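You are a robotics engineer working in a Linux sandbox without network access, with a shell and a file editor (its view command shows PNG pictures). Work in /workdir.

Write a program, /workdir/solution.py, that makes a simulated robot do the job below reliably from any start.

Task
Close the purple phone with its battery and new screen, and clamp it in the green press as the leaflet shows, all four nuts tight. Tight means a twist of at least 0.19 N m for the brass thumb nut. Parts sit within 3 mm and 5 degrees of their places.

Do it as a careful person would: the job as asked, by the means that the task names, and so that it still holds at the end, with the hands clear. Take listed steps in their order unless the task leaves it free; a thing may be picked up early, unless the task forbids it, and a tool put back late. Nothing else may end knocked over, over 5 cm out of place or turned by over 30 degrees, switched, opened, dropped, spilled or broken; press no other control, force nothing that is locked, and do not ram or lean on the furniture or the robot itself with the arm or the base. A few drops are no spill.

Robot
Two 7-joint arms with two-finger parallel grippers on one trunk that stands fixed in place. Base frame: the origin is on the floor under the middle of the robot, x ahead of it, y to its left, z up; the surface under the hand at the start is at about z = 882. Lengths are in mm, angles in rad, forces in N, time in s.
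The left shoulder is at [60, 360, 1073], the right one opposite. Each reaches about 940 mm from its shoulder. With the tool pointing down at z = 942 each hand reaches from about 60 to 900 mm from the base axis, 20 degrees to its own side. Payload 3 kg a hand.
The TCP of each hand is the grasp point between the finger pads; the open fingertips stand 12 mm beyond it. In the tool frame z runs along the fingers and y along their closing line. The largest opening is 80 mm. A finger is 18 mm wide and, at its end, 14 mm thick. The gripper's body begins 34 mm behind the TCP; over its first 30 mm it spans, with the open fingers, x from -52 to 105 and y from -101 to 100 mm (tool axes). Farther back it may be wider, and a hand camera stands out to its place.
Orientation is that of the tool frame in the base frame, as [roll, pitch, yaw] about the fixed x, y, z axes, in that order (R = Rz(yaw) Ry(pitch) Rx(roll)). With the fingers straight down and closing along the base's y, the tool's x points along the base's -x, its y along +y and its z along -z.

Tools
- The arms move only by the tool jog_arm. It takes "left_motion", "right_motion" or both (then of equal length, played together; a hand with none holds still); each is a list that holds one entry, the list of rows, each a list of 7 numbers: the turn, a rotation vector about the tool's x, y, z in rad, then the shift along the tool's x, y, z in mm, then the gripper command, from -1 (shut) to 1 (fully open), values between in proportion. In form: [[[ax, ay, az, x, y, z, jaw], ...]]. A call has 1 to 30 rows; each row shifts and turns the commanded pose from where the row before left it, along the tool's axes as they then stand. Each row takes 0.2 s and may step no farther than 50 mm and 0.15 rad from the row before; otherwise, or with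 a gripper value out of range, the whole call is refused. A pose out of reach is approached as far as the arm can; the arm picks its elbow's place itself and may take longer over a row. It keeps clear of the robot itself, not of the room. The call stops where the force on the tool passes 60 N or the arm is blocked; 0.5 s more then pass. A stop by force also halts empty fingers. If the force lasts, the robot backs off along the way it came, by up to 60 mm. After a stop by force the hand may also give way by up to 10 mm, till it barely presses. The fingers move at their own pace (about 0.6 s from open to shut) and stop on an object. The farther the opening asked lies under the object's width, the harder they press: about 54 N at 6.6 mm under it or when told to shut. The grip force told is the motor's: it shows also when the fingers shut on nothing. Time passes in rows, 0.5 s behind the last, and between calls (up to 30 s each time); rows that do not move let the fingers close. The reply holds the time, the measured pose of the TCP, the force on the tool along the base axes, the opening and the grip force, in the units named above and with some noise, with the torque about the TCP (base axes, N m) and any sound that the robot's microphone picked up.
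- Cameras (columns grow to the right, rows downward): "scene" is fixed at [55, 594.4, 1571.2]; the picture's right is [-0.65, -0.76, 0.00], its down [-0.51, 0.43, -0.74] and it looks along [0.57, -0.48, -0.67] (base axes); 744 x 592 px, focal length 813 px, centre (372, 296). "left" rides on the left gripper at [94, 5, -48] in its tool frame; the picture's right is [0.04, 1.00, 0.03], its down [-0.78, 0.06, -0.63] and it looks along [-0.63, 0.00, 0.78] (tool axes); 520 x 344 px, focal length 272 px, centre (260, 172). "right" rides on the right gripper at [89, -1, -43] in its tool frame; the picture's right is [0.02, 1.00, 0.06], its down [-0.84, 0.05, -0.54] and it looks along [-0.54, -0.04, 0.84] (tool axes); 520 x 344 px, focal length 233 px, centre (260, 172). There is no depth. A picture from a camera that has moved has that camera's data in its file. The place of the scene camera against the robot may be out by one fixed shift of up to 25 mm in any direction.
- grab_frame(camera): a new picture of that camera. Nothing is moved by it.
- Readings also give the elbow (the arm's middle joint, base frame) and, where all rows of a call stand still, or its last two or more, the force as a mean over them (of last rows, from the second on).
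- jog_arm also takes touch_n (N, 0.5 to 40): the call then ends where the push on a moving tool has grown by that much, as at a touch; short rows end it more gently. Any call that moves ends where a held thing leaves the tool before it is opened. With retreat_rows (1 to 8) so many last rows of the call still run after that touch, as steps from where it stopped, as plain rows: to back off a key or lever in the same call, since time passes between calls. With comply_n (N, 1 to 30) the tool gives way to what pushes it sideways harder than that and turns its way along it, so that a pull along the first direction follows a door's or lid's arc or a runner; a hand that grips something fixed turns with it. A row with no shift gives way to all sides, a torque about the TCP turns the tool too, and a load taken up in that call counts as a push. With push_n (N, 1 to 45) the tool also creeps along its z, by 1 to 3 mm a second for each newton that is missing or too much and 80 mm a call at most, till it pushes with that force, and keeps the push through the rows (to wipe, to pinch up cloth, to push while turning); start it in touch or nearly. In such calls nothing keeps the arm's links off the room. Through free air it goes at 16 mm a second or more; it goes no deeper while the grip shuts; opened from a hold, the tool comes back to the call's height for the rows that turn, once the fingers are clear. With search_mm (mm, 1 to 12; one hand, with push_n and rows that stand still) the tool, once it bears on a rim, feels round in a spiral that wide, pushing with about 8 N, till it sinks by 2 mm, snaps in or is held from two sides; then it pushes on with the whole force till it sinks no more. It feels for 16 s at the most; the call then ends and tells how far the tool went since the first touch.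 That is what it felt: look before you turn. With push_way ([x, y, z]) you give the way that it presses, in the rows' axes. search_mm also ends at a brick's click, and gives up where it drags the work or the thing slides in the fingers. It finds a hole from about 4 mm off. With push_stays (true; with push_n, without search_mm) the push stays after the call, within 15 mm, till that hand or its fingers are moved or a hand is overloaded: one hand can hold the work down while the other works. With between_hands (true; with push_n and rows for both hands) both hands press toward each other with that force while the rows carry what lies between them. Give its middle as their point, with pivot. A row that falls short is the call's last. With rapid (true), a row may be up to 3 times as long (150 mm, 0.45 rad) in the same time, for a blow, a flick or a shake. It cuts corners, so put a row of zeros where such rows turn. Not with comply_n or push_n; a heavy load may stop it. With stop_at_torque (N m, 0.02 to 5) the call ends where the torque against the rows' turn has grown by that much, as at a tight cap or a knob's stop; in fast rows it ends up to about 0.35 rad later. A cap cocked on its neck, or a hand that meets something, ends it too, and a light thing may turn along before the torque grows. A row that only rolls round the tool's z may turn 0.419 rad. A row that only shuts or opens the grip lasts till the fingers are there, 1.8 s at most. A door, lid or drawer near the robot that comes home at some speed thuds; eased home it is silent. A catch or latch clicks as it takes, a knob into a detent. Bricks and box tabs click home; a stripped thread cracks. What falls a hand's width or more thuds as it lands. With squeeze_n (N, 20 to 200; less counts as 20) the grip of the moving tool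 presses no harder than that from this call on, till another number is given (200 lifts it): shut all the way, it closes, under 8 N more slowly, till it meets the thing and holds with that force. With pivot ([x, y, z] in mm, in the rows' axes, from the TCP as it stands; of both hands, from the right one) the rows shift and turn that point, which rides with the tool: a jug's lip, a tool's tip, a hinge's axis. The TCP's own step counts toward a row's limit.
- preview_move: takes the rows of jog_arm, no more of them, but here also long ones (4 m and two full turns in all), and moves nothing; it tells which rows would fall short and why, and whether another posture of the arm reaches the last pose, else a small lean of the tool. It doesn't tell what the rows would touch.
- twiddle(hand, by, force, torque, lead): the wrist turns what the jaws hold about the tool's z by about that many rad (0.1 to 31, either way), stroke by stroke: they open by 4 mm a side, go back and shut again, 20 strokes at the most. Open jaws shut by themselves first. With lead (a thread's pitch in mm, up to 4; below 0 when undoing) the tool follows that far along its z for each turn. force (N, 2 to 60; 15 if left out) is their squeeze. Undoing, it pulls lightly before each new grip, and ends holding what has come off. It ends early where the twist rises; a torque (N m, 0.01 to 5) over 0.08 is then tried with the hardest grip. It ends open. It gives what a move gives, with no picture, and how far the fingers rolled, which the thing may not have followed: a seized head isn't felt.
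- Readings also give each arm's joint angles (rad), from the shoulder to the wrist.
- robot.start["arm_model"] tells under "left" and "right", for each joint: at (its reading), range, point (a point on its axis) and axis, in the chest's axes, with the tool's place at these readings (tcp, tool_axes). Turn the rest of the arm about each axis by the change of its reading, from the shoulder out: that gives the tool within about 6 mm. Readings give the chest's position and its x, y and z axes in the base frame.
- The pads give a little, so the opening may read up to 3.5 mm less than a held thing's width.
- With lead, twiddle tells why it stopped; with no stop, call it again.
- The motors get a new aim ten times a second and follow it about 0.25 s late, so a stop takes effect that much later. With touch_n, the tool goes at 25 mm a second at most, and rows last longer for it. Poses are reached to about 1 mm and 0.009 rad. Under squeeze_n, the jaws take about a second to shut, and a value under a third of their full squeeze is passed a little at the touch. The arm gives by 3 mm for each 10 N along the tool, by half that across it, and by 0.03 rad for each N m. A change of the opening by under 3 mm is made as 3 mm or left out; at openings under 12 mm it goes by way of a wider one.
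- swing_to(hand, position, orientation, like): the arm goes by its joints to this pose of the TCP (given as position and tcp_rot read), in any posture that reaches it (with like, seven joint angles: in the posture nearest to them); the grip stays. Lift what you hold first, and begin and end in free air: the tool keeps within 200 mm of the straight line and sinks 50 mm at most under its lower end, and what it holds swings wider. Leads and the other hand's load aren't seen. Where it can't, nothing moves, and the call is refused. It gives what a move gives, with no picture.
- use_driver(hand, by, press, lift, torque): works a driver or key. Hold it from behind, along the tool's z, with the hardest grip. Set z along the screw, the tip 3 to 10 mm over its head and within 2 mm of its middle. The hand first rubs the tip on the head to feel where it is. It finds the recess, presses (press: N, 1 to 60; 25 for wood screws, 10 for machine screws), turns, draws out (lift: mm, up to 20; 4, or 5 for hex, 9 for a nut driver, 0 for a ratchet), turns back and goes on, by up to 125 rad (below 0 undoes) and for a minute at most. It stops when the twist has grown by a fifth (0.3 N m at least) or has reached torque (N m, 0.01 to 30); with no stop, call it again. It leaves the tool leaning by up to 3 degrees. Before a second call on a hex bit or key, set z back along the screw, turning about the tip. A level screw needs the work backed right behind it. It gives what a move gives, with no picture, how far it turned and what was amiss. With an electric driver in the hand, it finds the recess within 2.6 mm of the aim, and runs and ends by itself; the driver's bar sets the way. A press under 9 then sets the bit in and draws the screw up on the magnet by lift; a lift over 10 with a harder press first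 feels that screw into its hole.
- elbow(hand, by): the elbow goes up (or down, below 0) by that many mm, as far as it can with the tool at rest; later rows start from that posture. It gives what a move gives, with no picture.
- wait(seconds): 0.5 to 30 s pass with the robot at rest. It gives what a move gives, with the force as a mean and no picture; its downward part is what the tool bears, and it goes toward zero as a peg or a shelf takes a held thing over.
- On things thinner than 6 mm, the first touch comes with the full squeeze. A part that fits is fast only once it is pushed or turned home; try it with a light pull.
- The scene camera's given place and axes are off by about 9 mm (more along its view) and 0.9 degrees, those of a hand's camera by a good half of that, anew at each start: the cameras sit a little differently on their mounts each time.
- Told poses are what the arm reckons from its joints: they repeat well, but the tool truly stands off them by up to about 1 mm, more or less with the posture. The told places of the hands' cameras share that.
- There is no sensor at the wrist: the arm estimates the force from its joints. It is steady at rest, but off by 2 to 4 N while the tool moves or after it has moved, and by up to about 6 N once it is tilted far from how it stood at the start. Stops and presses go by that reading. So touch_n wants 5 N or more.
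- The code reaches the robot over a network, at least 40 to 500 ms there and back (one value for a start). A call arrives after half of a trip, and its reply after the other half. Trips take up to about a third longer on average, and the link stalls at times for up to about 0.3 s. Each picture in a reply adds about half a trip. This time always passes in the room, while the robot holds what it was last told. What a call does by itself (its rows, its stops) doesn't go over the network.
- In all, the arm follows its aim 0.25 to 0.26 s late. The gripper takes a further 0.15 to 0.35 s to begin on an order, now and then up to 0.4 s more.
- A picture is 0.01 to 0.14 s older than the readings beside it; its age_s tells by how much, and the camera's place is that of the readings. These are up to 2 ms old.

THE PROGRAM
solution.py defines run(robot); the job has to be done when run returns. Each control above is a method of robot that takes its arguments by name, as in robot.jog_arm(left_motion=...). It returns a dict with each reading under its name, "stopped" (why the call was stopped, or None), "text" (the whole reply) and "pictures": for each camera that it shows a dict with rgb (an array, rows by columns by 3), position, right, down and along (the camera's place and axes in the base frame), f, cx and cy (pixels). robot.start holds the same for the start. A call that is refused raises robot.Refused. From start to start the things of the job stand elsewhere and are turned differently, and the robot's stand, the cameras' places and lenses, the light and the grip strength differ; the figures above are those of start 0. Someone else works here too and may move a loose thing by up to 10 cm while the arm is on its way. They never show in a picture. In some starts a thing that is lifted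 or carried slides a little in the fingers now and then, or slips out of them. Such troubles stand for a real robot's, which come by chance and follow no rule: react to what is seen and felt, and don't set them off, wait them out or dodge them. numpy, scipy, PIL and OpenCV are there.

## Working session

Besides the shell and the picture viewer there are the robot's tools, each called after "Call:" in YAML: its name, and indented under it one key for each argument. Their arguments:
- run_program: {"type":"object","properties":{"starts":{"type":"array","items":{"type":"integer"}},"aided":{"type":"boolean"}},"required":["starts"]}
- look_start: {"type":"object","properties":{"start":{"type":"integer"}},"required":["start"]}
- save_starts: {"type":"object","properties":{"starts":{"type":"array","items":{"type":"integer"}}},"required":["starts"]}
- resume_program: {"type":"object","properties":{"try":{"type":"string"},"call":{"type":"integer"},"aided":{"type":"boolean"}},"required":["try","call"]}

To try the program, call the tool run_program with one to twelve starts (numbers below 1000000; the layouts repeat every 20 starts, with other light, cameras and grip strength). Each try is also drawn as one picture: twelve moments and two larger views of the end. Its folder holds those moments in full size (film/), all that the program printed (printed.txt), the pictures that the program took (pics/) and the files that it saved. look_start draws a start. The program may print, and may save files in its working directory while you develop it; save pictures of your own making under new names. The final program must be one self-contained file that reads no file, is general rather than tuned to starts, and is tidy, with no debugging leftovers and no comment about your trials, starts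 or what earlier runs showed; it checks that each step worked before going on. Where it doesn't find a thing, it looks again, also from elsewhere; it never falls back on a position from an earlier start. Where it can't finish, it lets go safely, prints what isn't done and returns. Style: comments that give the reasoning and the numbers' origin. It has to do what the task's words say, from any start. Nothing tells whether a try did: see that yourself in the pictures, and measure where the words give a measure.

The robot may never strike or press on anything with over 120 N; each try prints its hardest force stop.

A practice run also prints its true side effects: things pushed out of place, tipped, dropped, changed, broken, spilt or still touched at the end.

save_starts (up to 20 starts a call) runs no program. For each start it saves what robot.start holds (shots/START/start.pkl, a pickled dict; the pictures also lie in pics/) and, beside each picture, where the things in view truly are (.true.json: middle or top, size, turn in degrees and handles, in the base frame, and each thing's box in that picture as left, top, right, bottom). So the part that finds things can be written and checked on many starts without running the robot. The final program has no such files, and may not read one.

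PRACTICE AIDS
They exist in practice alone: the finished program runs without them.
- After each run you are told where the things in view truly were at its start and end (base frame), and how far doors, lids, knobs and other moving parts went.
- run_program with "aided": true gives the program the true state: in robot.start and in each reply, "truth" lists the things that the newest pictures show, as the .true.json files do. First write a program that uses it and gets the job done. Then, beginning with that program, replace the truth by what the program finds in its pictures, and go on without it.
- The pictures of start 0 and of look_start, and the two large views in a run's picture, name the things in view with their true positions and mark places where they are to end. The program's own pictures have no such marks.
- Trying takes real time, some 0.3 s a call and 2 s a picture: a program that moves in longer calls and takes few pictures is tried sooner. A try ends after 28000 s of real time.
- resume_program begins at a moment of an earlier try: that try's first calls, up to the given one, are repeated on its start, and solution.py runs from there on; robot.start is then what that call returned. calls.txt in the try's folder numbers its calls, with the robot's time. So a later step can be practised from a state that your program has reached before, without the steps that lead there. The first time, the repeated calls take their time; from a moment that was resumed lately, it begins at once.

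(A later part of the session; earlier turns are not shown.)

```bash
cd /workdir && ls && wc -l src/*.py && cat src/50_job.py
```

```text
build.py
dev
pics
runs
shots
solution.py
src
start0
tmp
   85 src/10_head.py
  209 src/20_models.py
  465 src/30_vision.py
  153 src/40_arm.py
  635 src/50_job.py
 1547 total
# ----------------------------------------------------------------- the job

class Grip:
    """How a part is held."""

    def __init__(self, spans, tips, spare, squeeze, play=0.0):
        self.spans = spans  # between the fingers: across the part and, if that fits the hand, along it
        self.tips = tips  # the fingertips' height over its underside
        self.spare = spare  # how much higher they may stay and still hold it
        self.squeeze = squeeze
        self.play = play  # how far from its middle the fingers may take it


GENTLE, FULL = 20, 200  # the least and the greatest squeeze that can be asked for
GRIPS = {
    PAD: Grip([59], 0.8, 2.5, GENTLE, play=20),
    PHONE: Grip([59], 1.2, 3.0, 25, play=20),
    BATTERY: Grip([50, 62], 1.0, 1.8, GENTLE, play=16),
    SCREEN: Grip([58.4], -0.7, 2.0, GENTLE, play=20),  # so thin that the tips reach past it, beside its pedestal
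    PLATE: Grip([HANDLE_WIDTH], 11, 8.0, FULL),
    SPACER: Grip([20], 1.2, 3.0, 40),  # these two firmly, or a touch on the stud cocks them between the pads
    NUT: Grip([27.6], 4.0, 5.5, FULL),
}
GAP = 8.0  # the open jaws leave half of this on each side of a part
CARRY = 92.0  # over the bench; the studs end at 60 mm and a nut on them at 73
LEAD = 1.25 / (2 * np.pi)  # an M8 thread, per radian
FREE_TURN = 4.6 * 2 * np.pi  # a nut meets its spacer 6 to 7 mm down the stud, after five turns or more
FLAT = np.pi / 2  # a nut offers the jaws the same faces again after a quarter turn
TIGHT = 0.38  # N m: twice the 0.19 asked for, as a twist is read only to about 0.1


class Place:
    """Where a part belongs: on or in which thing, at which offset, and how deep under the mouth of its guides."""

    def __init__(self, host, offset, depth):
        self.host, self.offset, self.depth = host, offset, depth

    @property
    def pose(self):
        return self.host.pose @ shift(*self.offset)


def hand_points(opening):
    """Points on the underside of the hand, in the tool frame."""
    points = []
    for middle, half, _ in hand_solids(opening):
        ticks = [np.linspace(-size, size, int(size / 4) + 3) for size in half[:2]] + [[half[2]]]
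        points.append(middle + np.stack(np.meshgrid(*ticks), -1).reshape(-1, 3))
    return np.vstack(points)


class Job:
    def __init__(self, robot):
        self.left, self.right = self.arms = Arm(robot, "left"), Arm(robot, "right")
        self.scene, self.press = None, None
        self.landmark = None  # what shows where the press stands: itself, or the pressure plate once that hides it
        self.arm = None  # the one that is over the work; the other is parked
        self.balked = []  # tool poses at which a grasp has failed

    # ---- getting about

    def travel(self, arm, target, height=CARRY + FINGERTIP):
        """Goes to the target by way of a height that clears everything on the bench."""
        waypoints = [shift(z=self.scene.bench + height - pose[2, 3]) @ pose for pose in (arm.aim, target)
                     if pose[2, 3] < self.scene.bench + height - 3]
        arm.go(*waypoints, target, stride=ROW_SHIFT / (2.5 if arm.load else 1))  # what slips out is not flung

    def other(self, arm):
        return self.right if arm is self.left else self.left

    def berth(self, arm):
        return shift(380, arm.way * max(arm.way * self.press.pose[1, 3] + 350, 380), self.scene.bench + 320) @ DOWN

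    def park(self, arm):
        self.travel(arm, self.berth(arm))
        with contextlib.suppress(Trouble):  # the elbow wanders over many moves, until it is in the other hand's way
            arm.swing(arm.pose)

    def engage(self, arm):
        if self.arm is not arm:
            self.park(self.other(arm))
            self.arm = arm

    def engage_for(self, pose):
        """Takes the arm that reaches the pose best, but does not change arms without need."""
        self.engage(max(self.arms, key=lambda arm: (arm.ease(pose), arm is self.arm)))

    def view(self, arm, point, distance, angle, lean=0.0):
        """Takes a picture of the point, from this distance and with the hand at this heading."""
        hand = turn(z=angle) @ turn(y=lean) @ DOWN
        # The camera sits at about (90, 0, -45) in the tool frame. Between 0 and 50 degrees
        # from the fingers' line it sees the bench, beyond that the fingers.
        sighted = np.array([90, 0, -45]) + distance * np.array([-np.sin(0.5), 0, np.cos(0.5)])
        arm.opening = 80.0
        self.travel(arm, arm.within_reach(shift(*point) @ hand @ shift(*-sighted)))
        return arm.look()

    # ---- finding the work

    def survey(self):
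        """Looks over the bench in front of the robot, finds the press and calibrates both cameras on it."""
        scene = self.scene = Scene()
        self.arm, shots = None, []
        for arm in self.arms:
            arm.eye = Eye()
        for lean, x in ((0.25, 470), (0.15, 620), (0.45, 330)):
            for arm, y in ((self.right, -170), (self.left, 230)):
                shots.append(self.view(arm, [x, y, scene.bench], 410, 0, lean))
                scene.find(PRESS, shots[-1])
            if scene.things and len(shots) > 2:
                break
        else:
            raise Trouble("the press is not to be seen")
        self.press = self.landmark = scene.things[0]
        self.press.loose = False
        for arm in self.arms:
            self.engage(arm)
            self.calibrate(arm)
        scene.find_back(self.press, shots)
        for shot in shots:
            scene.refresh(shot)
        note("survey missing", {model.name: scene.missing(model) for model in KIT if scene.missing(model)})

    def calibrate(self, arm):
        """Finds where the camera truly sits on the hand: only then does the press stand still in all views."""
        scene, press, known = self.scene, self.press, self.press.pose
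        inner = np.sign(arm.twist_range.mean())  # the way in which the wrist has room
        doubt = LYING * ([1, 1, 2, 1, 1, 1] if arm is self.arms[0] else [0.1, 0.1, 0.1, 1, 1, 0.05])
        shots = []
        for aside, distance, angle, lean in ((0, 260, 0, 0.4), (0, 200, 1.7, 0), (0, 200, 0.85, 0.3),
                                             (55, 200, 0, 0), (-55, 200, 0, 0), (0, 165, 0, 0)):
            shots.append(self.view(arm, outward(press.pose, [-10, aside, BASE_TOP]), distance,
                                   heading(press.pose) + inner * angle, lean))
            lined_up = [shot for shot in shots if scene.line_up(press, shot)]
            if lined_up:
                scene.fit(press, lined_up, doubt, NARROW, calibrate=True)
            note("  cal", min(scene.edge_share(press, [shot]) for shot in shots), len(lined_up), step_between(np.eye(4), arm.eye.error) * [1, 1, 1, 1e3, 1e3, 1e3], scene.scale * 100, press.pose, level=len(shots) < 6)
        if min(scene.edge_share(press, [shot]) for shot in shots) < 0.45:
            raise Trouble(f"the {arm.side} camera could not be calibrated")
        if arm is self.arms[0]:
            scene.bench, scene.scale_doubt = press.pose[2, 3], 1e-6
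        elif level_distance(known, press.pose) > 5:
            raise Trouble("the press has been moved")
        else:  # each arm's told poses are off in their own way
            arm.bias = known @ np.linalg.inv(press.pose)
            note("  bias", step_between(known, press.pose) * [1, 1, 1, 1e3, 1e3, 1e3])
            arm.aim, press.pose = arm.bias @ arm.aim, known

    def search(self, model):
        """Looks over the bench, piece by piece, until all parts of this kind are accounted for."""
        scene, shots = self.scene, []
        spots = [self.press.pose @ shift(x, y) for x in (0, 170) for y in (130, -60, -270)]
        for spot in sorted(spots, key=lambda spot: level_distance(spot, self.arm.aim)):
            self.engage_for(spot)
            shots.append(self.view(self.arm, spot[:3, 3], 270, heading(self.press.pose), 0.1))
            scene.refresh(shots[-1])
            if not scene.missing(model):
                return
        scene.find_fallen(model, shots)
        if not scene.loose(model):
            raise Trouble(f"no {model.name} is to be seen")

    def follow_press(self, shot):
        """Measures the press anew, as it stands loose."""
        scene, press, before = self.scene, self.press, self.press.pose
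        scene.fit(press, [shot], STANDING, NARROW[1:])
        note("  press", scene.edge_share(press, [shot]), step_between(before, press.pose) * [1, 1, 1, 1e3, 1e3, 1e3], press.pose, truth=press)
        lost = scene.belies(press, shot, 100, 0.25)
        change, press.pose = press.pose @ np.linalg.inv(before), before
        if lost:
            raise Trouble("the press is not where it was")
        scene.move_press(change)

    def look_at_press(self, angle=0.0):
        """Takes a picture of the whole press, in which it can be followed also if it has been pushed far."""
        shot = self.view(self.arm, outward(self.press.pose, [-10, 0, BASE_TOP]), 190, heading(self.press.pose) + angle)
        self.scene.catch_up(self.landmark, shot)
        self.follow_press(shot)
        return shot

    # ---- taking a part

    def choose(self, things, goal):
        """Takes the arm and returns the thing that suit each other and the goal best."""
        def merit(pair):
            arm, thing = pair
            fetch, bring = arm.ease(thing.pose), arm.ease(goal)
            return 10 * min(fetch, 0) + min(fetch, bring), arm is self.arm, -level_distance(thing.pose, goal)

        arm, thing = max(((arm, thing) for arm in self.arms for thing in things), key=merit)
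        self.engage(arm)
        return thing

    def grasps(self, thing):
        """The ways to take the thing: the tool's pose in its frame, and the span between the fingers."""
        model, grip, scale = thing.model, GRIPS[thing.model], self.scene.scale
        tips = grip.tips * scale
        if model.symmetry:
            ways = [(turn(z=quarter * np.pi / 2 + half) @ shift(x, 0, tips), span)
                    for quarter, span in enumerate(grip.spans) for half in (0, np.pi)
                    for x in {0, grip.play, -grip.play}]
        elif tilt(thing.pose) < TIPPED:
            foot = shift(z=model.height * scale) @ DOWN if thing.pose[2, 2] < 0 else shift()
            ways = [(foot @ turn(z=spin) @ shift(z=max(tips, 10 * abs(lean))) @ turn(y=lean), grip.spans[0])
                    for spin in np.arange(36) * np.pi / 18 for lean in (0, -0.35, 0.35)]  # to lean away from the press
        else:  # from straight above, by the ends of its level diameter
            level = np.linalg.inv(thing.pose) @ shift(*self.scene.middle(thing) - 4 * UP)
            facing = np.arctan2(thing.pose[1, 2], thing.pose[0, 2])
            halves = (np.pi,) if tilt(thing.pose) > 1 else (np.pi, 0)  # it is righted best if it faces the camera
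            ways = [(level @ turn(z=facing + half), grip.spans[0]) for half in halves]
        return [(way @ shift(z=FINGERTIP) @ DOWN, span * scale) for way, span in ways]

    def plan_grasp(self, thing, goal, shot):
        """Settles on the grasp that keeps best clear of the neighbours, the mat's edge and the leaflet."""
        scene, arm = self.scene, self.arm
        others = [other for other in scene.things + scene.pedestals if other is not thing]

        def merit(way):
            grasp, span = way
            tool = thing.pose @ grasp
            points = outward(tool, hand_points(span + GAP))
            in_mat = (points[:, 2] < scene.bench + MAT - 1) * sample(shot.colour("blue"), shot.pixels(points)[None])
            wrist = min(arm.wrist_room(tool), arm.wrist_room(self.turned(thing.model, goal, grasp) @ grasp))
            failures = sum(level_distance(tool, pose) < 10 and abs(wrap(heading(tool) - heading(pose), np.pi)) < 0.5
                           for pose in self.balked)
            clearance = scene.clearance(points, others)
            # All in mm of clearance, of which 1 is little and 5 are plenty. A straight wrist and a square hold
            # settle the ties; a leaning hold is the last resort, as the thing must be set down again from it.
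            return (min(4 * (clearance - 1), clearance, 5) + 0.25 * min(scene.room(points), 20)
                    - min(0.4 * in_mat.sum(), 6) - 6 * failures + 30 * min(wrist - 0.3, 0)
                    - abs(wrap(heading(tool) - heading(self.press.pose))) - 0.1 * np.hypot(*grasp[:2, 3])
                    - 22 * tilt(grasp))

        thing.grasp, thing.span = max(self.grasps(thing), key=merit)
        note("  grasp", thing.pose @ thing.grasp, "clear", scene.clearance(outward(thing.pose @ thing.grasp, hand_points(thing.span + GAP)), others), "room", scene.room(outward(thing.pose @ thing.grasp, hand_points(thing.span + GAP))), "merit", merit((thing.grasp, thing.span)))

    def turned(self, model, goal, grasp):
        """Of the goal's equivalent turns, the one that suits the wrist."""
        if model is NUT:  # wound back, so that the first stroke is a long one
            return goal @ turn(z=self.arm.twist_range[1] - 0.4 + self.arm.bearing(goal) - heading(goal @ grasp))
        if not model.symmetry:
            return goal @ turn(z=-heading(grasp))
        return min((goal @ turn(z=angle) for angle in np.arange(0, 6, model.symmetry)),
                   key=lambda pose: abs(wrap(heading(pose @ grasp) - heading(goal))))

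    def give_up_on(self, thing, shot):
        """Someone has moved the thing. It is forgotten, and the same shot may show where it is now."""
        self.scene.things.remove(thing)
        self.scene.refresh(shot)
        raise Trouble(f"the {thing.model.name} is not where it was")

    def approach(self, thing, goal):
        """Measures the thing and its neighbours from afar, and the thing again with the hand just over it."""
        scene, arm = self.scene, self.arm
        far = self.view(arm, thing.pose[:3, 3], 200, heading(self.press.pose))
        shots = [far]
        if tilt(thing.pose) > 0.03 or not scene.confirm(thing, shots) or scene.edge_share(thing, shots) < 0.8:
            shots.append(self.view(arm, thing.pose[:3, 3] + [0, 70 * arm.way, 0], 200, heading(self.press.pose)))
            if not scene.confirm(thing, shots):
                self.give_up_on(thing, far)
        for other in scene.things:
            if other.loose and tilt(other.pose) < 0.03 and 0 < level_distance(other.pose, thing.pose) < 110:
                scene.confirm(other, [far], NARROW)
        scene.refresh(far)
        for _ in range(3):  # the near view may show that it is tipped, which calls for another grasp
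            planned = thing.pose
            self.plan_grasp(thing, goal, far)
            arm.opening = thing.span + GAP
            self.travel(arm, thing.pose @ thing.grasp @ shift(z=-38))
< truncated lines 286-363 >
...) > 20, min(arm.ease(pose) for arm in self.arms) > 0,
                    min(level_distance(pose, self.press.pose), scene.room(top)))

        spot = max((pedestal.pose for pedestal in scene.pedestals
                    if not thing.model.symmetry or pedestal.model is PEDESTALS[thing.model]), key=merit)
        if thing.model.symmetry:
            spot = self.turned(thing.model, spot, thing.grasp)
            tool = spot @ thing.grasp
        else:  # a tipped part is righted as far as the hand can lean this low, and falls flat from there
            spot = shift(*spot[:3, 3]) @ turn(z=heading(self.press.pose))
            lean = np.clip(np.arctan2(thing.grasp[2, 0], -thing.grasp[2, 2]), -0.3, 0.65)
            middle = UP * thing.model.height / 2
            tool = spot @ shift(*middle) @ turn(y=lean) @ DOWN @ shift(*-inward(thing.grasp, middle))
        self.travel(arm, shift(z=20) @ tool, CARRY + FINGERTIP + GRIPS[thing.model].tips)
        short = arm.feel(shift(z=-PEDESTAL) @ tool, force=7, stride=2)
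        note("  aside", tool, short - PEDESTAL, truth=thing)
        thing.pose, thing.loose = shift(z=min(short - PEDESTAL, 0)) @ spot, True

    def clear_hand(self):
        """Leaves the hand empty and high, whatever state a broken-off step has left it in."""
        if self.arm.load and self.holds() and self.arm.load.grasp[2, 2] > np.cos(0.1):
            self.turn_over()
        if self.arm.load and self.holds():
            self.set_aside()
        elif self.arm.load:
            self.scene.things.remove(self.arm.load)
        self.let_go()

    # ---- putting it in

    def measure_held(self, thing, host):
        """Measures how the thing sits in the fingers now and, in the same picture, what it is to go into."""
        self.check_hold()
        scene, shot = self.scene, self.arm.look()
        thing.pose = before = shot.tool @ np.linalg.inv(thing.grasp)
        if thing.model.symmetry:
            share = scene.fit(thing, [shot], HELD, WIDE[2:])
            share = scene.refit(thing, [shot], share, [before], SLID, FAR + WIDE)
        else:  # often only its near rim shows, which cannot tell forward from down; it is down that things slide
            share = scene.fit(thing, [shot], HELD_ROUND, WIDE[2:])
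        note("  held", share, step_between(before, thing.pose) * [1, 1, 1, 1e3, 1e3, 1e3], self.arm.width, self.arm.reading("finger_force"), truth=thing)
        thing.grasp = np.linalg.inv(thing.pose) @ shot.tool
        self.follow_press(shot)
        if host is not self.press:  # the phone has half a millimetre of play between the guides
            scene.fit(host, [shot], STANDING, NARROW[1:])
            note("  host", scene.edge_share(host, [shot]), step_between(self.press.pose, host.pose) * [1, 1, 1, 1e3, 1e3, 1e3], truth=host)

    def insert(self, thing, place):
        """Carries the thing over its place, lines it up there and lowers it until it touches."""
        arm, model = self.arm, thing.model
        if not model.symmetry:  # a round part's frame is turned to the hand's
            thing.grasp = turn(z=-heading(thing.grasp)) @ thing.grasp
        spin = np.linalg.inv(place.pose) @ self.turned(model, place.pose, thing.grasp)

        def tool(height, ahead=0.0):
            return place.pose @ spin @ shift(ahead, 0, height) @ thing.grasp

        self.travel(arm, tool(self.scene.bench + CARRY - place.pose[2, 3]), CARRY + thing.grasp[2, 3])
        self.measure_held(thing, place.host)
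        for ahead in (0, 0, 1.3, -1.3):  # the jaws centre it sideways, so a miss is most likely a lengthwise one
            arm.go(tool(place.depth + 5), stride=20)
            self.measure_held(thing, place.host)
            note("  off", ahead, step_between(tool(place.depth + 5), arm.pose) * [1, 1, 1, 1e3, 1e3, 1e3])
            # The fingers come to rest on the phone's rim before the battery is down.
            end = place.depth + FINGERTIP - thing.grasp[2, 3] if model is BATTERY else 0
            short = arm.feel(tool(place.depth + 3, ahead), tool(end - 2, ahead), force=10, stride=2) - 2
            note("  down", short, step_between(tool(end), arm.pose) * [1, 1, 1, 1e3, 1e3, 1e3], arm.reading("ft_force"), arm.width)
            # From half way down its guides it slides the rest by itself.
            if short < max(3.5, place.depth / 2) and (model is not NUT or self.start_thread(thing)):
                thing.pose = place.pose @ spin
                return
            self.check_hold()
            arm.go(shift(z=tool(place.depth + 5)[2, 3] - arm.aim[2, 3]) @ arm.aim, stride=10)
        raise Trouble(f"the {model.name} does not go in")

    def sits(self, thing, shot):
        """Whether the shot shows the thing at its pose, within the task's 3 mm and 5 degrees."""
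        goal, flat = thing.pose, thing.model.symmetry > 0
        share = self.scene.fit(thing, [shot], np.repeat([3, 0.02 if flat else 1e-6], 3))
        match = self.scene.colour_match(thing, shot)[0]
        miss = np.abs(step_between(goal, thing.pose))
        note("  inspect", share, self.scene.colour_match(thing, shot), step_between(goal, thing.pose) * [1, 1, 1, 1e3, 1e3, 1e3], truth=thing)
        thing.pose = goal
        # One picture tells height and tilt less well, and a spacer is no whiter than the plate under it.
        return share > 0.55 and (match > 0.4 or not flat) and np.all(miss < [3, 3, 5, 0.12, 0.12, 0.087])

    def take_stock(self, thing, place):
        """Looks at the press after a try. Tells whether the thing is in its place, be it put or fallen there."""
        scene, shot = self.scene, self.look_at_press()
        if thing.loose:
            return False
        if thing in scene.things:
            if not thing.model.symmetry:  # a spacer that went down its stud, or a nut that held when pulled
                return True
            scene.things.remove(thing)
        thing.pose = place.pose
        if thing.model is not NUT and (self.sits(thing, shot) or self.sits(thing, self.look_at_press(-0.6))):
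            scene.things.append(thing)
        return thing in scene.things

    def add(self, model, place):
        """Brings one part of this kind to its place in the press."""
        scene, thing, trouble = self.scene, None, "it does not sit right"
        for _ in range(8):
            try:
                self.clear_hand()
                if thing and self.take_stock(thing, place):
                    return thing
                note("ADD", model.name)
                if scene.missing(model):
                    self.search(model)
                goal, loose = place.pose, scene.loose(model)
                thing = self.choose([thing] if thing in loose else loose, goal)
                self.approach(thing, goal)
                self.pick(thing)
                # If it is held askew, or the place is the other arm's, the next try begins by setting it aside.
                if thing.grasp[2, 2] < -np.cos(0.1) and self.arm.ease(goal) >= 0:
                    self.insert(thing, place)
                    self.release()
            except Trouble as latest:
                note("TROUBLE", latest)
                trouble = latest
        raise Trouble(f"a {model.name} could not be put in: {trouble}")

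    # ---- the nuts

    def stroke(self, nut, angle, stride=ROW_ROLL, **options):
        """Turns the gripped nut by the angle, or as far as the wrist can. Tells why the robot stopped early."""
        arm = self.arm
        before, end = arm.twist(arm.pose), arm.twist_range[0]
        angle = min(angle, before - end - 0.3, 1.1 * (arm.wrist - end - 0.25))  # other joints do a tenth of a roll
        start = shift(*(arm.pose - arm.aim)[:2, 3]) @ arm.aim  # the stud has drawn the hand toward its axis
        stopped = arm.roll(start, angle, angle * LEAD * self.scene.scale, stride, **options)
        nut.turned += before - arm.twist(arm.pose)
        note("  stroke", angle, nut.turned / 2 / np.pi, bool(stopped), arm.pose, arm.reading("ft_force"), arm.wrist, arm.width, truth=nut, level=1)
        return stopped

    def start_thread(self, nut):
        """Gives a nut that bears on its stud a first turn, and tries with a light pull whether it has taken."""
        arm = self.arm
        self.check_hold()
        nut.turned = 0.0
        self.stroke(nut, 2 * np.pi, 0.3)
        seat = shift(z=arm.pose[2, 3] - arm.aim[2, 3]) @ arm.aim
        arm.play([shift(z=2.5) @ seat] * 2)  # the arm gives by this much at 8 N
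        rise = arm.pose[2, 3] - seat[2, 3]
        note("  pull", rise, arm.reading("ft_force"))
        arm.play([seat])
        self.check_hold()
        return rise < 0.7

    def nut_pose(self, nut):
        """Where the turns so far have brought the nut from its pose on top of the stud."""
        return nut.pose @ shift(z=-nut.turned * LEAD * self.scene.scale) @ turn(z=-nut.turned)

    def nut_hold(self, nut):
        """The tool's pose on the nut's flats, with the wrist wound back."""
        arm, hold = self.arm, self.nut_pose(nut) @ shift(z=GRIPS[NUT].tips + FINGERTIP) @ DOWN
        return hold @ turn(z=FLAT * np.ceil((arm.twist(hold) - arm.twist_range[1] + 0.3) / FLAT))

    def reach_nut(self, nut):
        """Puts the open fingers round a nut on its stud. Turning the others may have shifted the press."""
        self.engage_for(nut.pose)
        scene, arm = self.scene, self.arm
        arm.opening = nut.span + GAP
        self.travel(arm, shift(z=35) @ self.nut_hold(nut))
        shot, seen = arm.look(), Thing(NUT, self.nut_pose(nut))
        scene.things.remove(nut)
        share = scene.fit(seen, [shot], PUSHED)
        scene.things.append(nut)
        note("  nut", share, seen.pose[:3, 3] - self.nut_pose(nut)[:3, 3], seen.pose, truth=seen)
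        if share < 0.5:
            raise Trouble("a nut is not to be seen on its stud")
        scene.move_press(seen.pose @ np.linalg.inv(self.nut_pose(nut)))
        if arm.feel(shift(z=20) @ self.nut_hold(nut), self.nut_hold(nut), force=10) > 4:
            raise Trouble("the fingers do not get round a nut")

    def grip_nut(self, nut, squeeze):
        self.arm.set_jaws(0.0, squeeze_n=squeeze)
        self.arm.load = nut
        self.check_hold()

    def run_down(self, nut):
        """Spins the nut down, stroke by stroke, until it is just short of its spacer or runs stiffly."""
        arm = self.arm
        for _ in range(9):
            self.grip_nut(nut, GENTLE)
            stopped = self.stroke(nut, FREE_TURN - nut.turned, stop_at_torque=0.45)
            self.check_hold()
            self.scene.move_press(shift(*0.7 * (arm.pose - nut.pose)[:2, 3]))  # the feel is truer than the picture
            self.release()
            if stopped or nut.turned > FREE_TURN - 0.5:
                return
            hold = self.nut_hold(nut)
            back = arm.twist(hold) - arm.twist(arm.aim)
            if arm.roll(hold @ turn(z=back), -back, stop_at_torque=0.6):
                raise Trouble("the open fingers catch on a nut")
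            arm.correct_aim(0.5)

    def tighten(self, nut):
        """Turns the nut on by half a turn at most. Tells whether it took the twist of a tight one."""
        arm = self.arm
        for _ in range(3):
            self.grip_nut(nut, FULL)
            # Slowly, as the arm stops late and the press slides on the bench from about 0.6 N m on.
            # And only as far as one call goes, since each call counts the growth of the torque anew.
            if self.stroke(nut, 1.15, 0.04, stop_at_torque=0.32):
                self.stroke(nut, 0.08, 0.03)  # the stop has eased the arm; load it again to read the twist at rest
            self.check_hold()
            held = arm.reading("ft_torque")[2]
            self.release()
            note("  twist", held - arm.reading("ft_torque")[2], nut.turned / 2 / np.pi, truth=nut, level=held - arm.reading("ft_torque")[2] < 0.19)
            if held - arm.reading("ft_torque")[2] > TIGHT:
                return True
        return False

    def clamp(self, nuts):
        """Takes the nuts crosswise, round after round, so that the plate goes down evenly, until all stay tight."""
        pending, high, failures, failed = list(nuts), list(nuts), 0, False
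        for _ in range(60):
            nut = pending.pop(0)
            note("NUT", nuts.index(nut))
            before, tight = nut.turned, False
            try:
                self.let_go()
                if failed:
                    self.look_at_press()
                self.reach_nut(nut)
                if nut in high:
                    self.run_down(nut)
                    high.remove(nut)
                else:
                    tight = self.tighten(nut)
                failed = False
            except Trouble as trouble:
                note("TROUBLE", trouble)
                self.release()
                failures, failed = failures + 1, True
                if failures > 5:
                    raise Trouble(f"the nuts could not be tightened: {trouble}") from trouble
            if nut.turned - before > 0.6:  # more than the give of arm and pads: all four are to be tried again
                pending += [other for other in nuts if other not in pending + [nut]] + [nut]
            elif not tight:
                pending.append(nut)
            if not pending:
                return
        raise Trouble(f"{len(pending)} of the nuts do not get tight")

    # ---- the whole

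    def work(self):
        """The leaflet's steps. Each part's height is the sum of those under it."""
        def place(host, x, y, height, mouth):
            return Place(host, np.array([x, y, height]) * self.scene.scale, (mouth - height) * self.scene.scale)

        try:
            self.survey()
        except Trouble:
            self.withdraw()
            self.survey()
        press = self.press
        self.add(PAD, place(press, 0, 0, BASE_TOP, GUIDE_TOP))
        phone = self.add(PHONE, place(press, 0, 0, 20.0, GUIDE_TOP))
        self.add(BATTERY, place(phone, BAY_MIDDLE, 0, BAY_FLOOR, PHONE.height))
        self.add(SCREEN, place(press, 0, 0, 27.6, GUIDE_TOP))
        self.add(PAD, place(press, 0, 0, 30.4, GUIDE_TOP))
        self.landmark = self.add(PLATE, place(press, 0, 0, 36.2, STUD_TOP))
        for x, y in STUDS:
            self.add(SPACER, place(press, x, y, 44.2, STUD_TOP))
        self.clamp([self.add(NUT, place(press, x, y, STUD_TOP - 0.5, STUD_TOP)) for x, y in STUDS])

    def withdraw(self):
        """Puts down what is still held and takes the hand away from the work."""
        if self.arm:
            self.clear_hand()
            self.park(self.arm)


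def run(robot):
    job = Job(robot)
    try:
        job.work()
        print("The phone is closed and clamped, all four nuts are tight.")
    except Trouble as trouble:
        print(f"Not done, the phone is not clamped: {trouble}.")
    try:
        job.withdraw()
    except Trouble as trouble:
        print(f"The hand could not be taken clear: {trouble}.")
```

```bash
cd /workdir && sed -n 284,366p src/50_job.py && cat src/40_arm.py
```

```text
        short = arm.feel(tool @ shift(z=-25), tool, force=8)
        note("  short", short, step_between(tool, arm.pose) * [1, 1, 1, 1e3, 1e3, 1e3], arm.reading("ft_force"))
        if short > grip.spare:
            raise Trouble(f"the fingers met something beside the {thing.model.name}")
        thing.grasp = np.linalg.inv(thing.pose) @ arm.pose
        # Shut all the way, the jaws would fold a pad once it begins to bow.
        arm.set_jaws(thing.span - 2.5 if thing.model is PAD else 0.0, squeeze_n=grip.squeeze)
        note("  gripped", arm.width, thing.span, arm.reading("finger_force"))
        arm.load, thing.loose = thing, False
        self.check_hold()
        self.balked.pop()
        scene.leave_pedestal(thing)
        arm.go(shift(z=10) @ arm.aim, stride=10)

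    def holds(self):
        """The pads give, so the opening reads up to 3.5 mm less than what is held; a nut's flats take 2 more."""
        return -5.5 < self.arm.width - self.arm.load.span < 2.5 and self.arm.reading("finger_force") > 3

    def check_hold(self):
        if not self.holds():
            raise Trouble(f"the {self.arm.load.model.name} is not between the fingers")

    def release(self):
        if self.arm.load:
            self.arm.set_jaws(min(self.arm.load.span, self.arm.width + 3.5) + GAP)
            self.arm.load = None

    def let_go(self):
        """Opens the jaws and lifts the hand clear."""
        self.release()
        rise = self.scene.bench + CARRY + FINGERTIP - self.arm.aim[2, 3]
        if rise > 3:
            self.arm.go(shift(z=rise) @ self.arm.aim)

    def turn_over(self):
        """Passes an upturned nut to the other hand: high over the bench, face to face, with the fingers crossed."""
        giver, taker, nut = self.arm, self.other(self.arm), self.arm.load
        grasp = turn(z=heading(nut.grasp) + np.pi / 2) @ shift(z=GRIPS[NUT].tips + FINGERTIP) @ DOWN
        try:
            taker.set_jaws(nut.span + 2 * GAP)
            giver.swing(shift(450, 0, self.scene.bench + 350) @ turn(x=-giver.way * np.pi / 2) @ DOWN @ turn(z=np.pi / 4))
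            tool = giver.pose @ np.linalg.inv(nut.grasp) @ grasp
            taker.swing(tool @ shift(z=-160))
            taker.play([tool @ shift(z=-back) for back in (120, 80, 40)])
            if taker.play([tool], touch_n=15):
                raise Trouble("the fingers do not get round a nut")
            taker.set_jaws(0.0, squeeze_n=GENTLE)
            self.release()
            self.arm, taker.load, nut.grasp = taker, nut, grasp
            note("  handed", taker.width, taker.reading("finger_force"), taker.reading("ft_force"), truth=nut)
        finally:
            for arm in (taker, giver):
                arm.play([arm.aim @ shift(z=-back) for back in (40, 80)])
            for arm in (taker, giver):
                arm.swing(self.berth(arm))

    def set_aside(self):
        """Stands the held thing on a vacant pedestal, from where either arm can take it afresh."""
        scene, arm, thing = self.scene, self.arm, self.arm.load
        others = [other for other in scene.things if other is not thing]

        def merit(pose):  # free, in reach, and as far as may be from the press and the leaflet
            top = pose[None, :3, 3]
            return (scene.clearance(top, others) > 20, min(arm.ease(pose) for arm in self.arms) > 0,
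                    min(level_distance(pose, self.press.pose), scene.room(top)))

        spot = max((pedestal.pose for pedestal in scene.pedestals
                    if not thing.model.symmetry or pedestal.model is PEDESTALS[thing.model]), key=merit)
        if thing.model.symmetry:
            spot = self.turned(thing.model, spot, thing.grasp)
            tool = spot @ thing.grasp
        else:  # a tipped part is righted as far as the hand can lean this low, and falls flat from there
            spot = shift(*spot[:3, 3]) @ turn(z=heading(self.press.pose))
            lean = np.clip(np.arctan2(thing.grasp[2, 0], -thing.grasp[2, 2]), -0.3, 0.65)
            middle = UP * thing.model.height / 2
            tool = spot @ shift(*middle) @ turn(y=lean) @ DOWN @ shift(*-inward(thing.grasp, middle))
        self.travel(arm, shift(z=20) @ tool, CARRY + FINGERTIP + GRIPS[thing.model].tips)
        short = arm.feel(shift(z=-PEDESTAL) @ tool, force=7, stride=2)
        note("  aside", tool, short - PEDESTAL, truth=thing)
        thing.pose, thing.loose = shift(z=min(short - PEDESTAL, 0)) @ spot, True

    def clear_hand(self):
        """Leaves the hand empty and high, whatever state a broken-off step has left it in."""
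# ------------------------------------------------------------------ moving

ROW_SHIFT, ROW_TURN, ROW_ROLL = 45.0, 0.14, 0.41  # just under what one row may do


class Arm:
    """One arm with its hand and camera."""

    def __init__(self, robot, side):
        self.robot, self.side, self.reply = robot, side, robot.start
        self.way = 1 if side == "left" else -1  # along y, to its own side
        joints = robot.start["arm_model"][side]
        self.shoulder = shift(*np.add(robot.start["chest position"], joints["point"][0]))
        # The last joint's range, as the tool's heading less the arm's bearing.
        self.wrist_way = -np.sign(np.dot(joints["axis"][6], joints["tool_axes"][2]))
        self.twist_range = np.sort(self.wrist_way * np.array(joints["range"][6]))
        self.eye = Eye()
        self.bias = np.eye(4)  # carries this arm's told poses into the frame that both arms share
        self.opening = 80.0  # as last asked
        self.load = None  # the thing that the jaws have been shut on
        self.aim = self.pose  # rows start from the commanded pose, which is not told and so is reckoned here

    def reading(self, name):
        return np.asarray(self.reply[f"{self.side}_{name}"], float)

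    @property
    def pose(self):
        rotation = Rotation.from_euler("xyz", self.reading("tcp_rot")).as_rotvec()
        return self.bias @ from_step(np.r_[self.reading("position"), rotation])

    @property
    def width(self):
        return float(self.reading("gripper_width"))

    def bearing(self, pose):
        x, y = pose[:2, 3] - self.shoulder[:2, 3]
        return np.arctan2(y, x)

    def twist(self, pose):
        """About where the wrist stands when the tool has this pose."""
        middle = self.twist_range.mean()
        return middle + wrap(heading(pose) - self.bearing(pose) - middle)

    def wrist_room(self, pose):
        return np.ptp(self.twist_range) / 2 - abs(self.twist(pose) - self.twist_range.mean())

    def reach_room(self, pose):
        """How much farther the arm could stretch. Its links, from arm_model: 719 mm to the wrist, 88 across, 207."""
        x, y, z = inward(pose, self.shoulder[:3, 3])
        return 719 - np.hypot(np.hypot(x, y) - 88, z + 207)

    def ease(self, pose):
        """How far a place on the bench lies inside the ring that the upright hand reaches; 40 mm are plenty."""
        distance = level_distance(self.shoulder, pose)
        return min(distance - 260, 795 - distance, 40)

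    def within_reach(self, pose):
        while self.reach_room(pose) < 20:
            pose = shift(*5 * unit(self.shoulder[:2, 3] - pose[:2, 3])) @ pose
        return pose

    def look(self):
        picture = self.robot.grab_frame(camera=self.side)["pictures"][self.side]
        return Shot(picture, self.eye, self.pose, self.width, self.bias)

    def line(self, start, end, stride=ROW_SHIFT):
        """One pose for each row of a straight move. The hand turns the way that the wrist can."""
        swing = self.twist(end) + self.bearing(end) - self.twist(start) - self.bearing(start)
        lean = step_between(turn(z=swing) @ start, end)[3:]
        travel = end[:3, 3] - start[:3, 3]
        count = int(max(np.linalg.norm(travel) / stride, (abs(swing) + np.linalg.norm(lean)) / ROW_TURN)) + 1
        return [shift(*start[:3, 3] + part * travel) @ turn(z=part * swing) @ shift(*-start[:3, 3]) @ start
                @ turn(*part * lean) for part in np.arange(1, count + 1) / count]

    def order(self, control, **arguments):
        try:
            self.reply = control(**arguments)
        except self.robot.Refused as refusal:
            raise Trouble(f"a move of the {self.side} arm was refused ({refusal})") from refusal

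    def play(self, path, **options):
        """Runs through the poses, a row for each. Returns why the robot stopped early, or None."""
        for first in range(0, len(path), 30):
            poses = [self.aim] + path[first:first + 30]
            steps = [step_between(start, end) for start, end in zip(poses, poses[1:])]
            rows = [np.r_[step[3:], step[:3], self.opening / 40 - 1].tolist() for step in steps]
            self.order(self.robot.jog_arm, **{f"{self.side}_motion": [rows]}, **options)
            self.aim = poses[-1]
            if self.reply["stopped"]:
                self.aim = self.pose
                return self.reply["stopped"]
        return None

    def go(self, *waypoints, stride=ROW_SHIFT):
        """Moves through free air."""
        path = []
        for start, end in zip((self.aim,) + waypoints, waypoints):
            path += self.line(start, end, stride) + [end]  # the row at rest lets the lagging arm catch up
        travel = np.linalg.norm(path[-1][:3, 3] - self.aim[:3, 3])
        stopped = self.play(path)
        miss = step_between(self.aim, self.pose)
        note("  go", self.side, self.aim, miss[:3], miss[3:] * 1000, level=1)
        if stopped or np.linalg.norm(miss[:3]) > 8 or np.linalg.norm(miss[3:]) > 0.06:
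            self.aim = self.pose
            raise Trouble(f"the {self.side} arm did not get where it was sent ({stopped or 'it fell short'})")
        self.correct_aim(min(0.3 + travel / 200, 0.85))

    def correct_aim(self, trust):
        """The reckoning drifts with the way gone, while a free move lands only 0.3 mm off by chance."""
        self.aim = self.aim @ from_step(step_between(self.aim, self.pose) * np.repeat([trust, 0.3], 3))

    def feel(self, *waypoints, force, stride=5.0):
        """Moves slowly and stops at a touch. Returns how far short of the last waypoint the tool stands."""
        path = []
        for start, end in zip((self.aim,) + waypoints, waypoints):
            path += self.line(start, end, stride)
        if self.play(path, touch_n=force):
            # The commanded pose is left on the line, as far along as the tool got.
            way = unit(end[:3, 3] - start[:3, 3])
            self.aim = shift(*way * (way @ (self.pose[:3, 3] - end[:3, 3]))) @ end
        return unit(end[:3, 3] - start[:3, 3]) @ (end[:3, 3] - self.pose[:3, 3])

    def swing(self, pose):
        """Goes by the joints to a pose high over the bench, in the posture most like the one that it began in."""
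        told = np.linalg.inv(self.bias) @ pose
        self.order(self.robot.swing_to, hand=self.side, position=told[:3, 3].tolist(),
                   orientation=Rotation.from_matrix(told[:3, :3]).as_euler("xyz").tolist(),
                   like=list(self.robot.start[f"{self.side}_joint angles"]))
        note("  swing", self.side, self.reading("joint angles"), step_between(pose, self.pose) * [1, 1, 1, 1e3, 1e3, 1e3], level=1)
        self.aim = self.pose
        if self.reply["stopped"]:
            raise Trouble(f"the {self.side} arm did not get where it was sent ({self.reply['stopped']})")

    def set_jaws(self, opening, **options):
        self.opening = opening
        self.play([self.aim], **options)

    def roll(self, start, angle, sink=0.0, stride=ROW_ROLL, **options):
        """Steps to the start, then turns about the tool's axis, clockwise as seen from above, and sinks along it."""
        count = int(abs(angle) / stride) + 1
        path = self.line(self.aim, start)
        path += [start @ shift(z=part * sink) @ turn(z=part * angle) for part in np.arange(1, count + 1) / count]
        stopped = self.play(path, **options)
        if abs(step_between(self.aim, self.pose)[5]) > 0.08:  # the wrist has come to its stop
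            self.aim = self.pose
        return stopped

    @property
    def wrist(self):
        """The wrist's true twist."""
        return self.wrist_way * self.reading("joint angles")[6]
```

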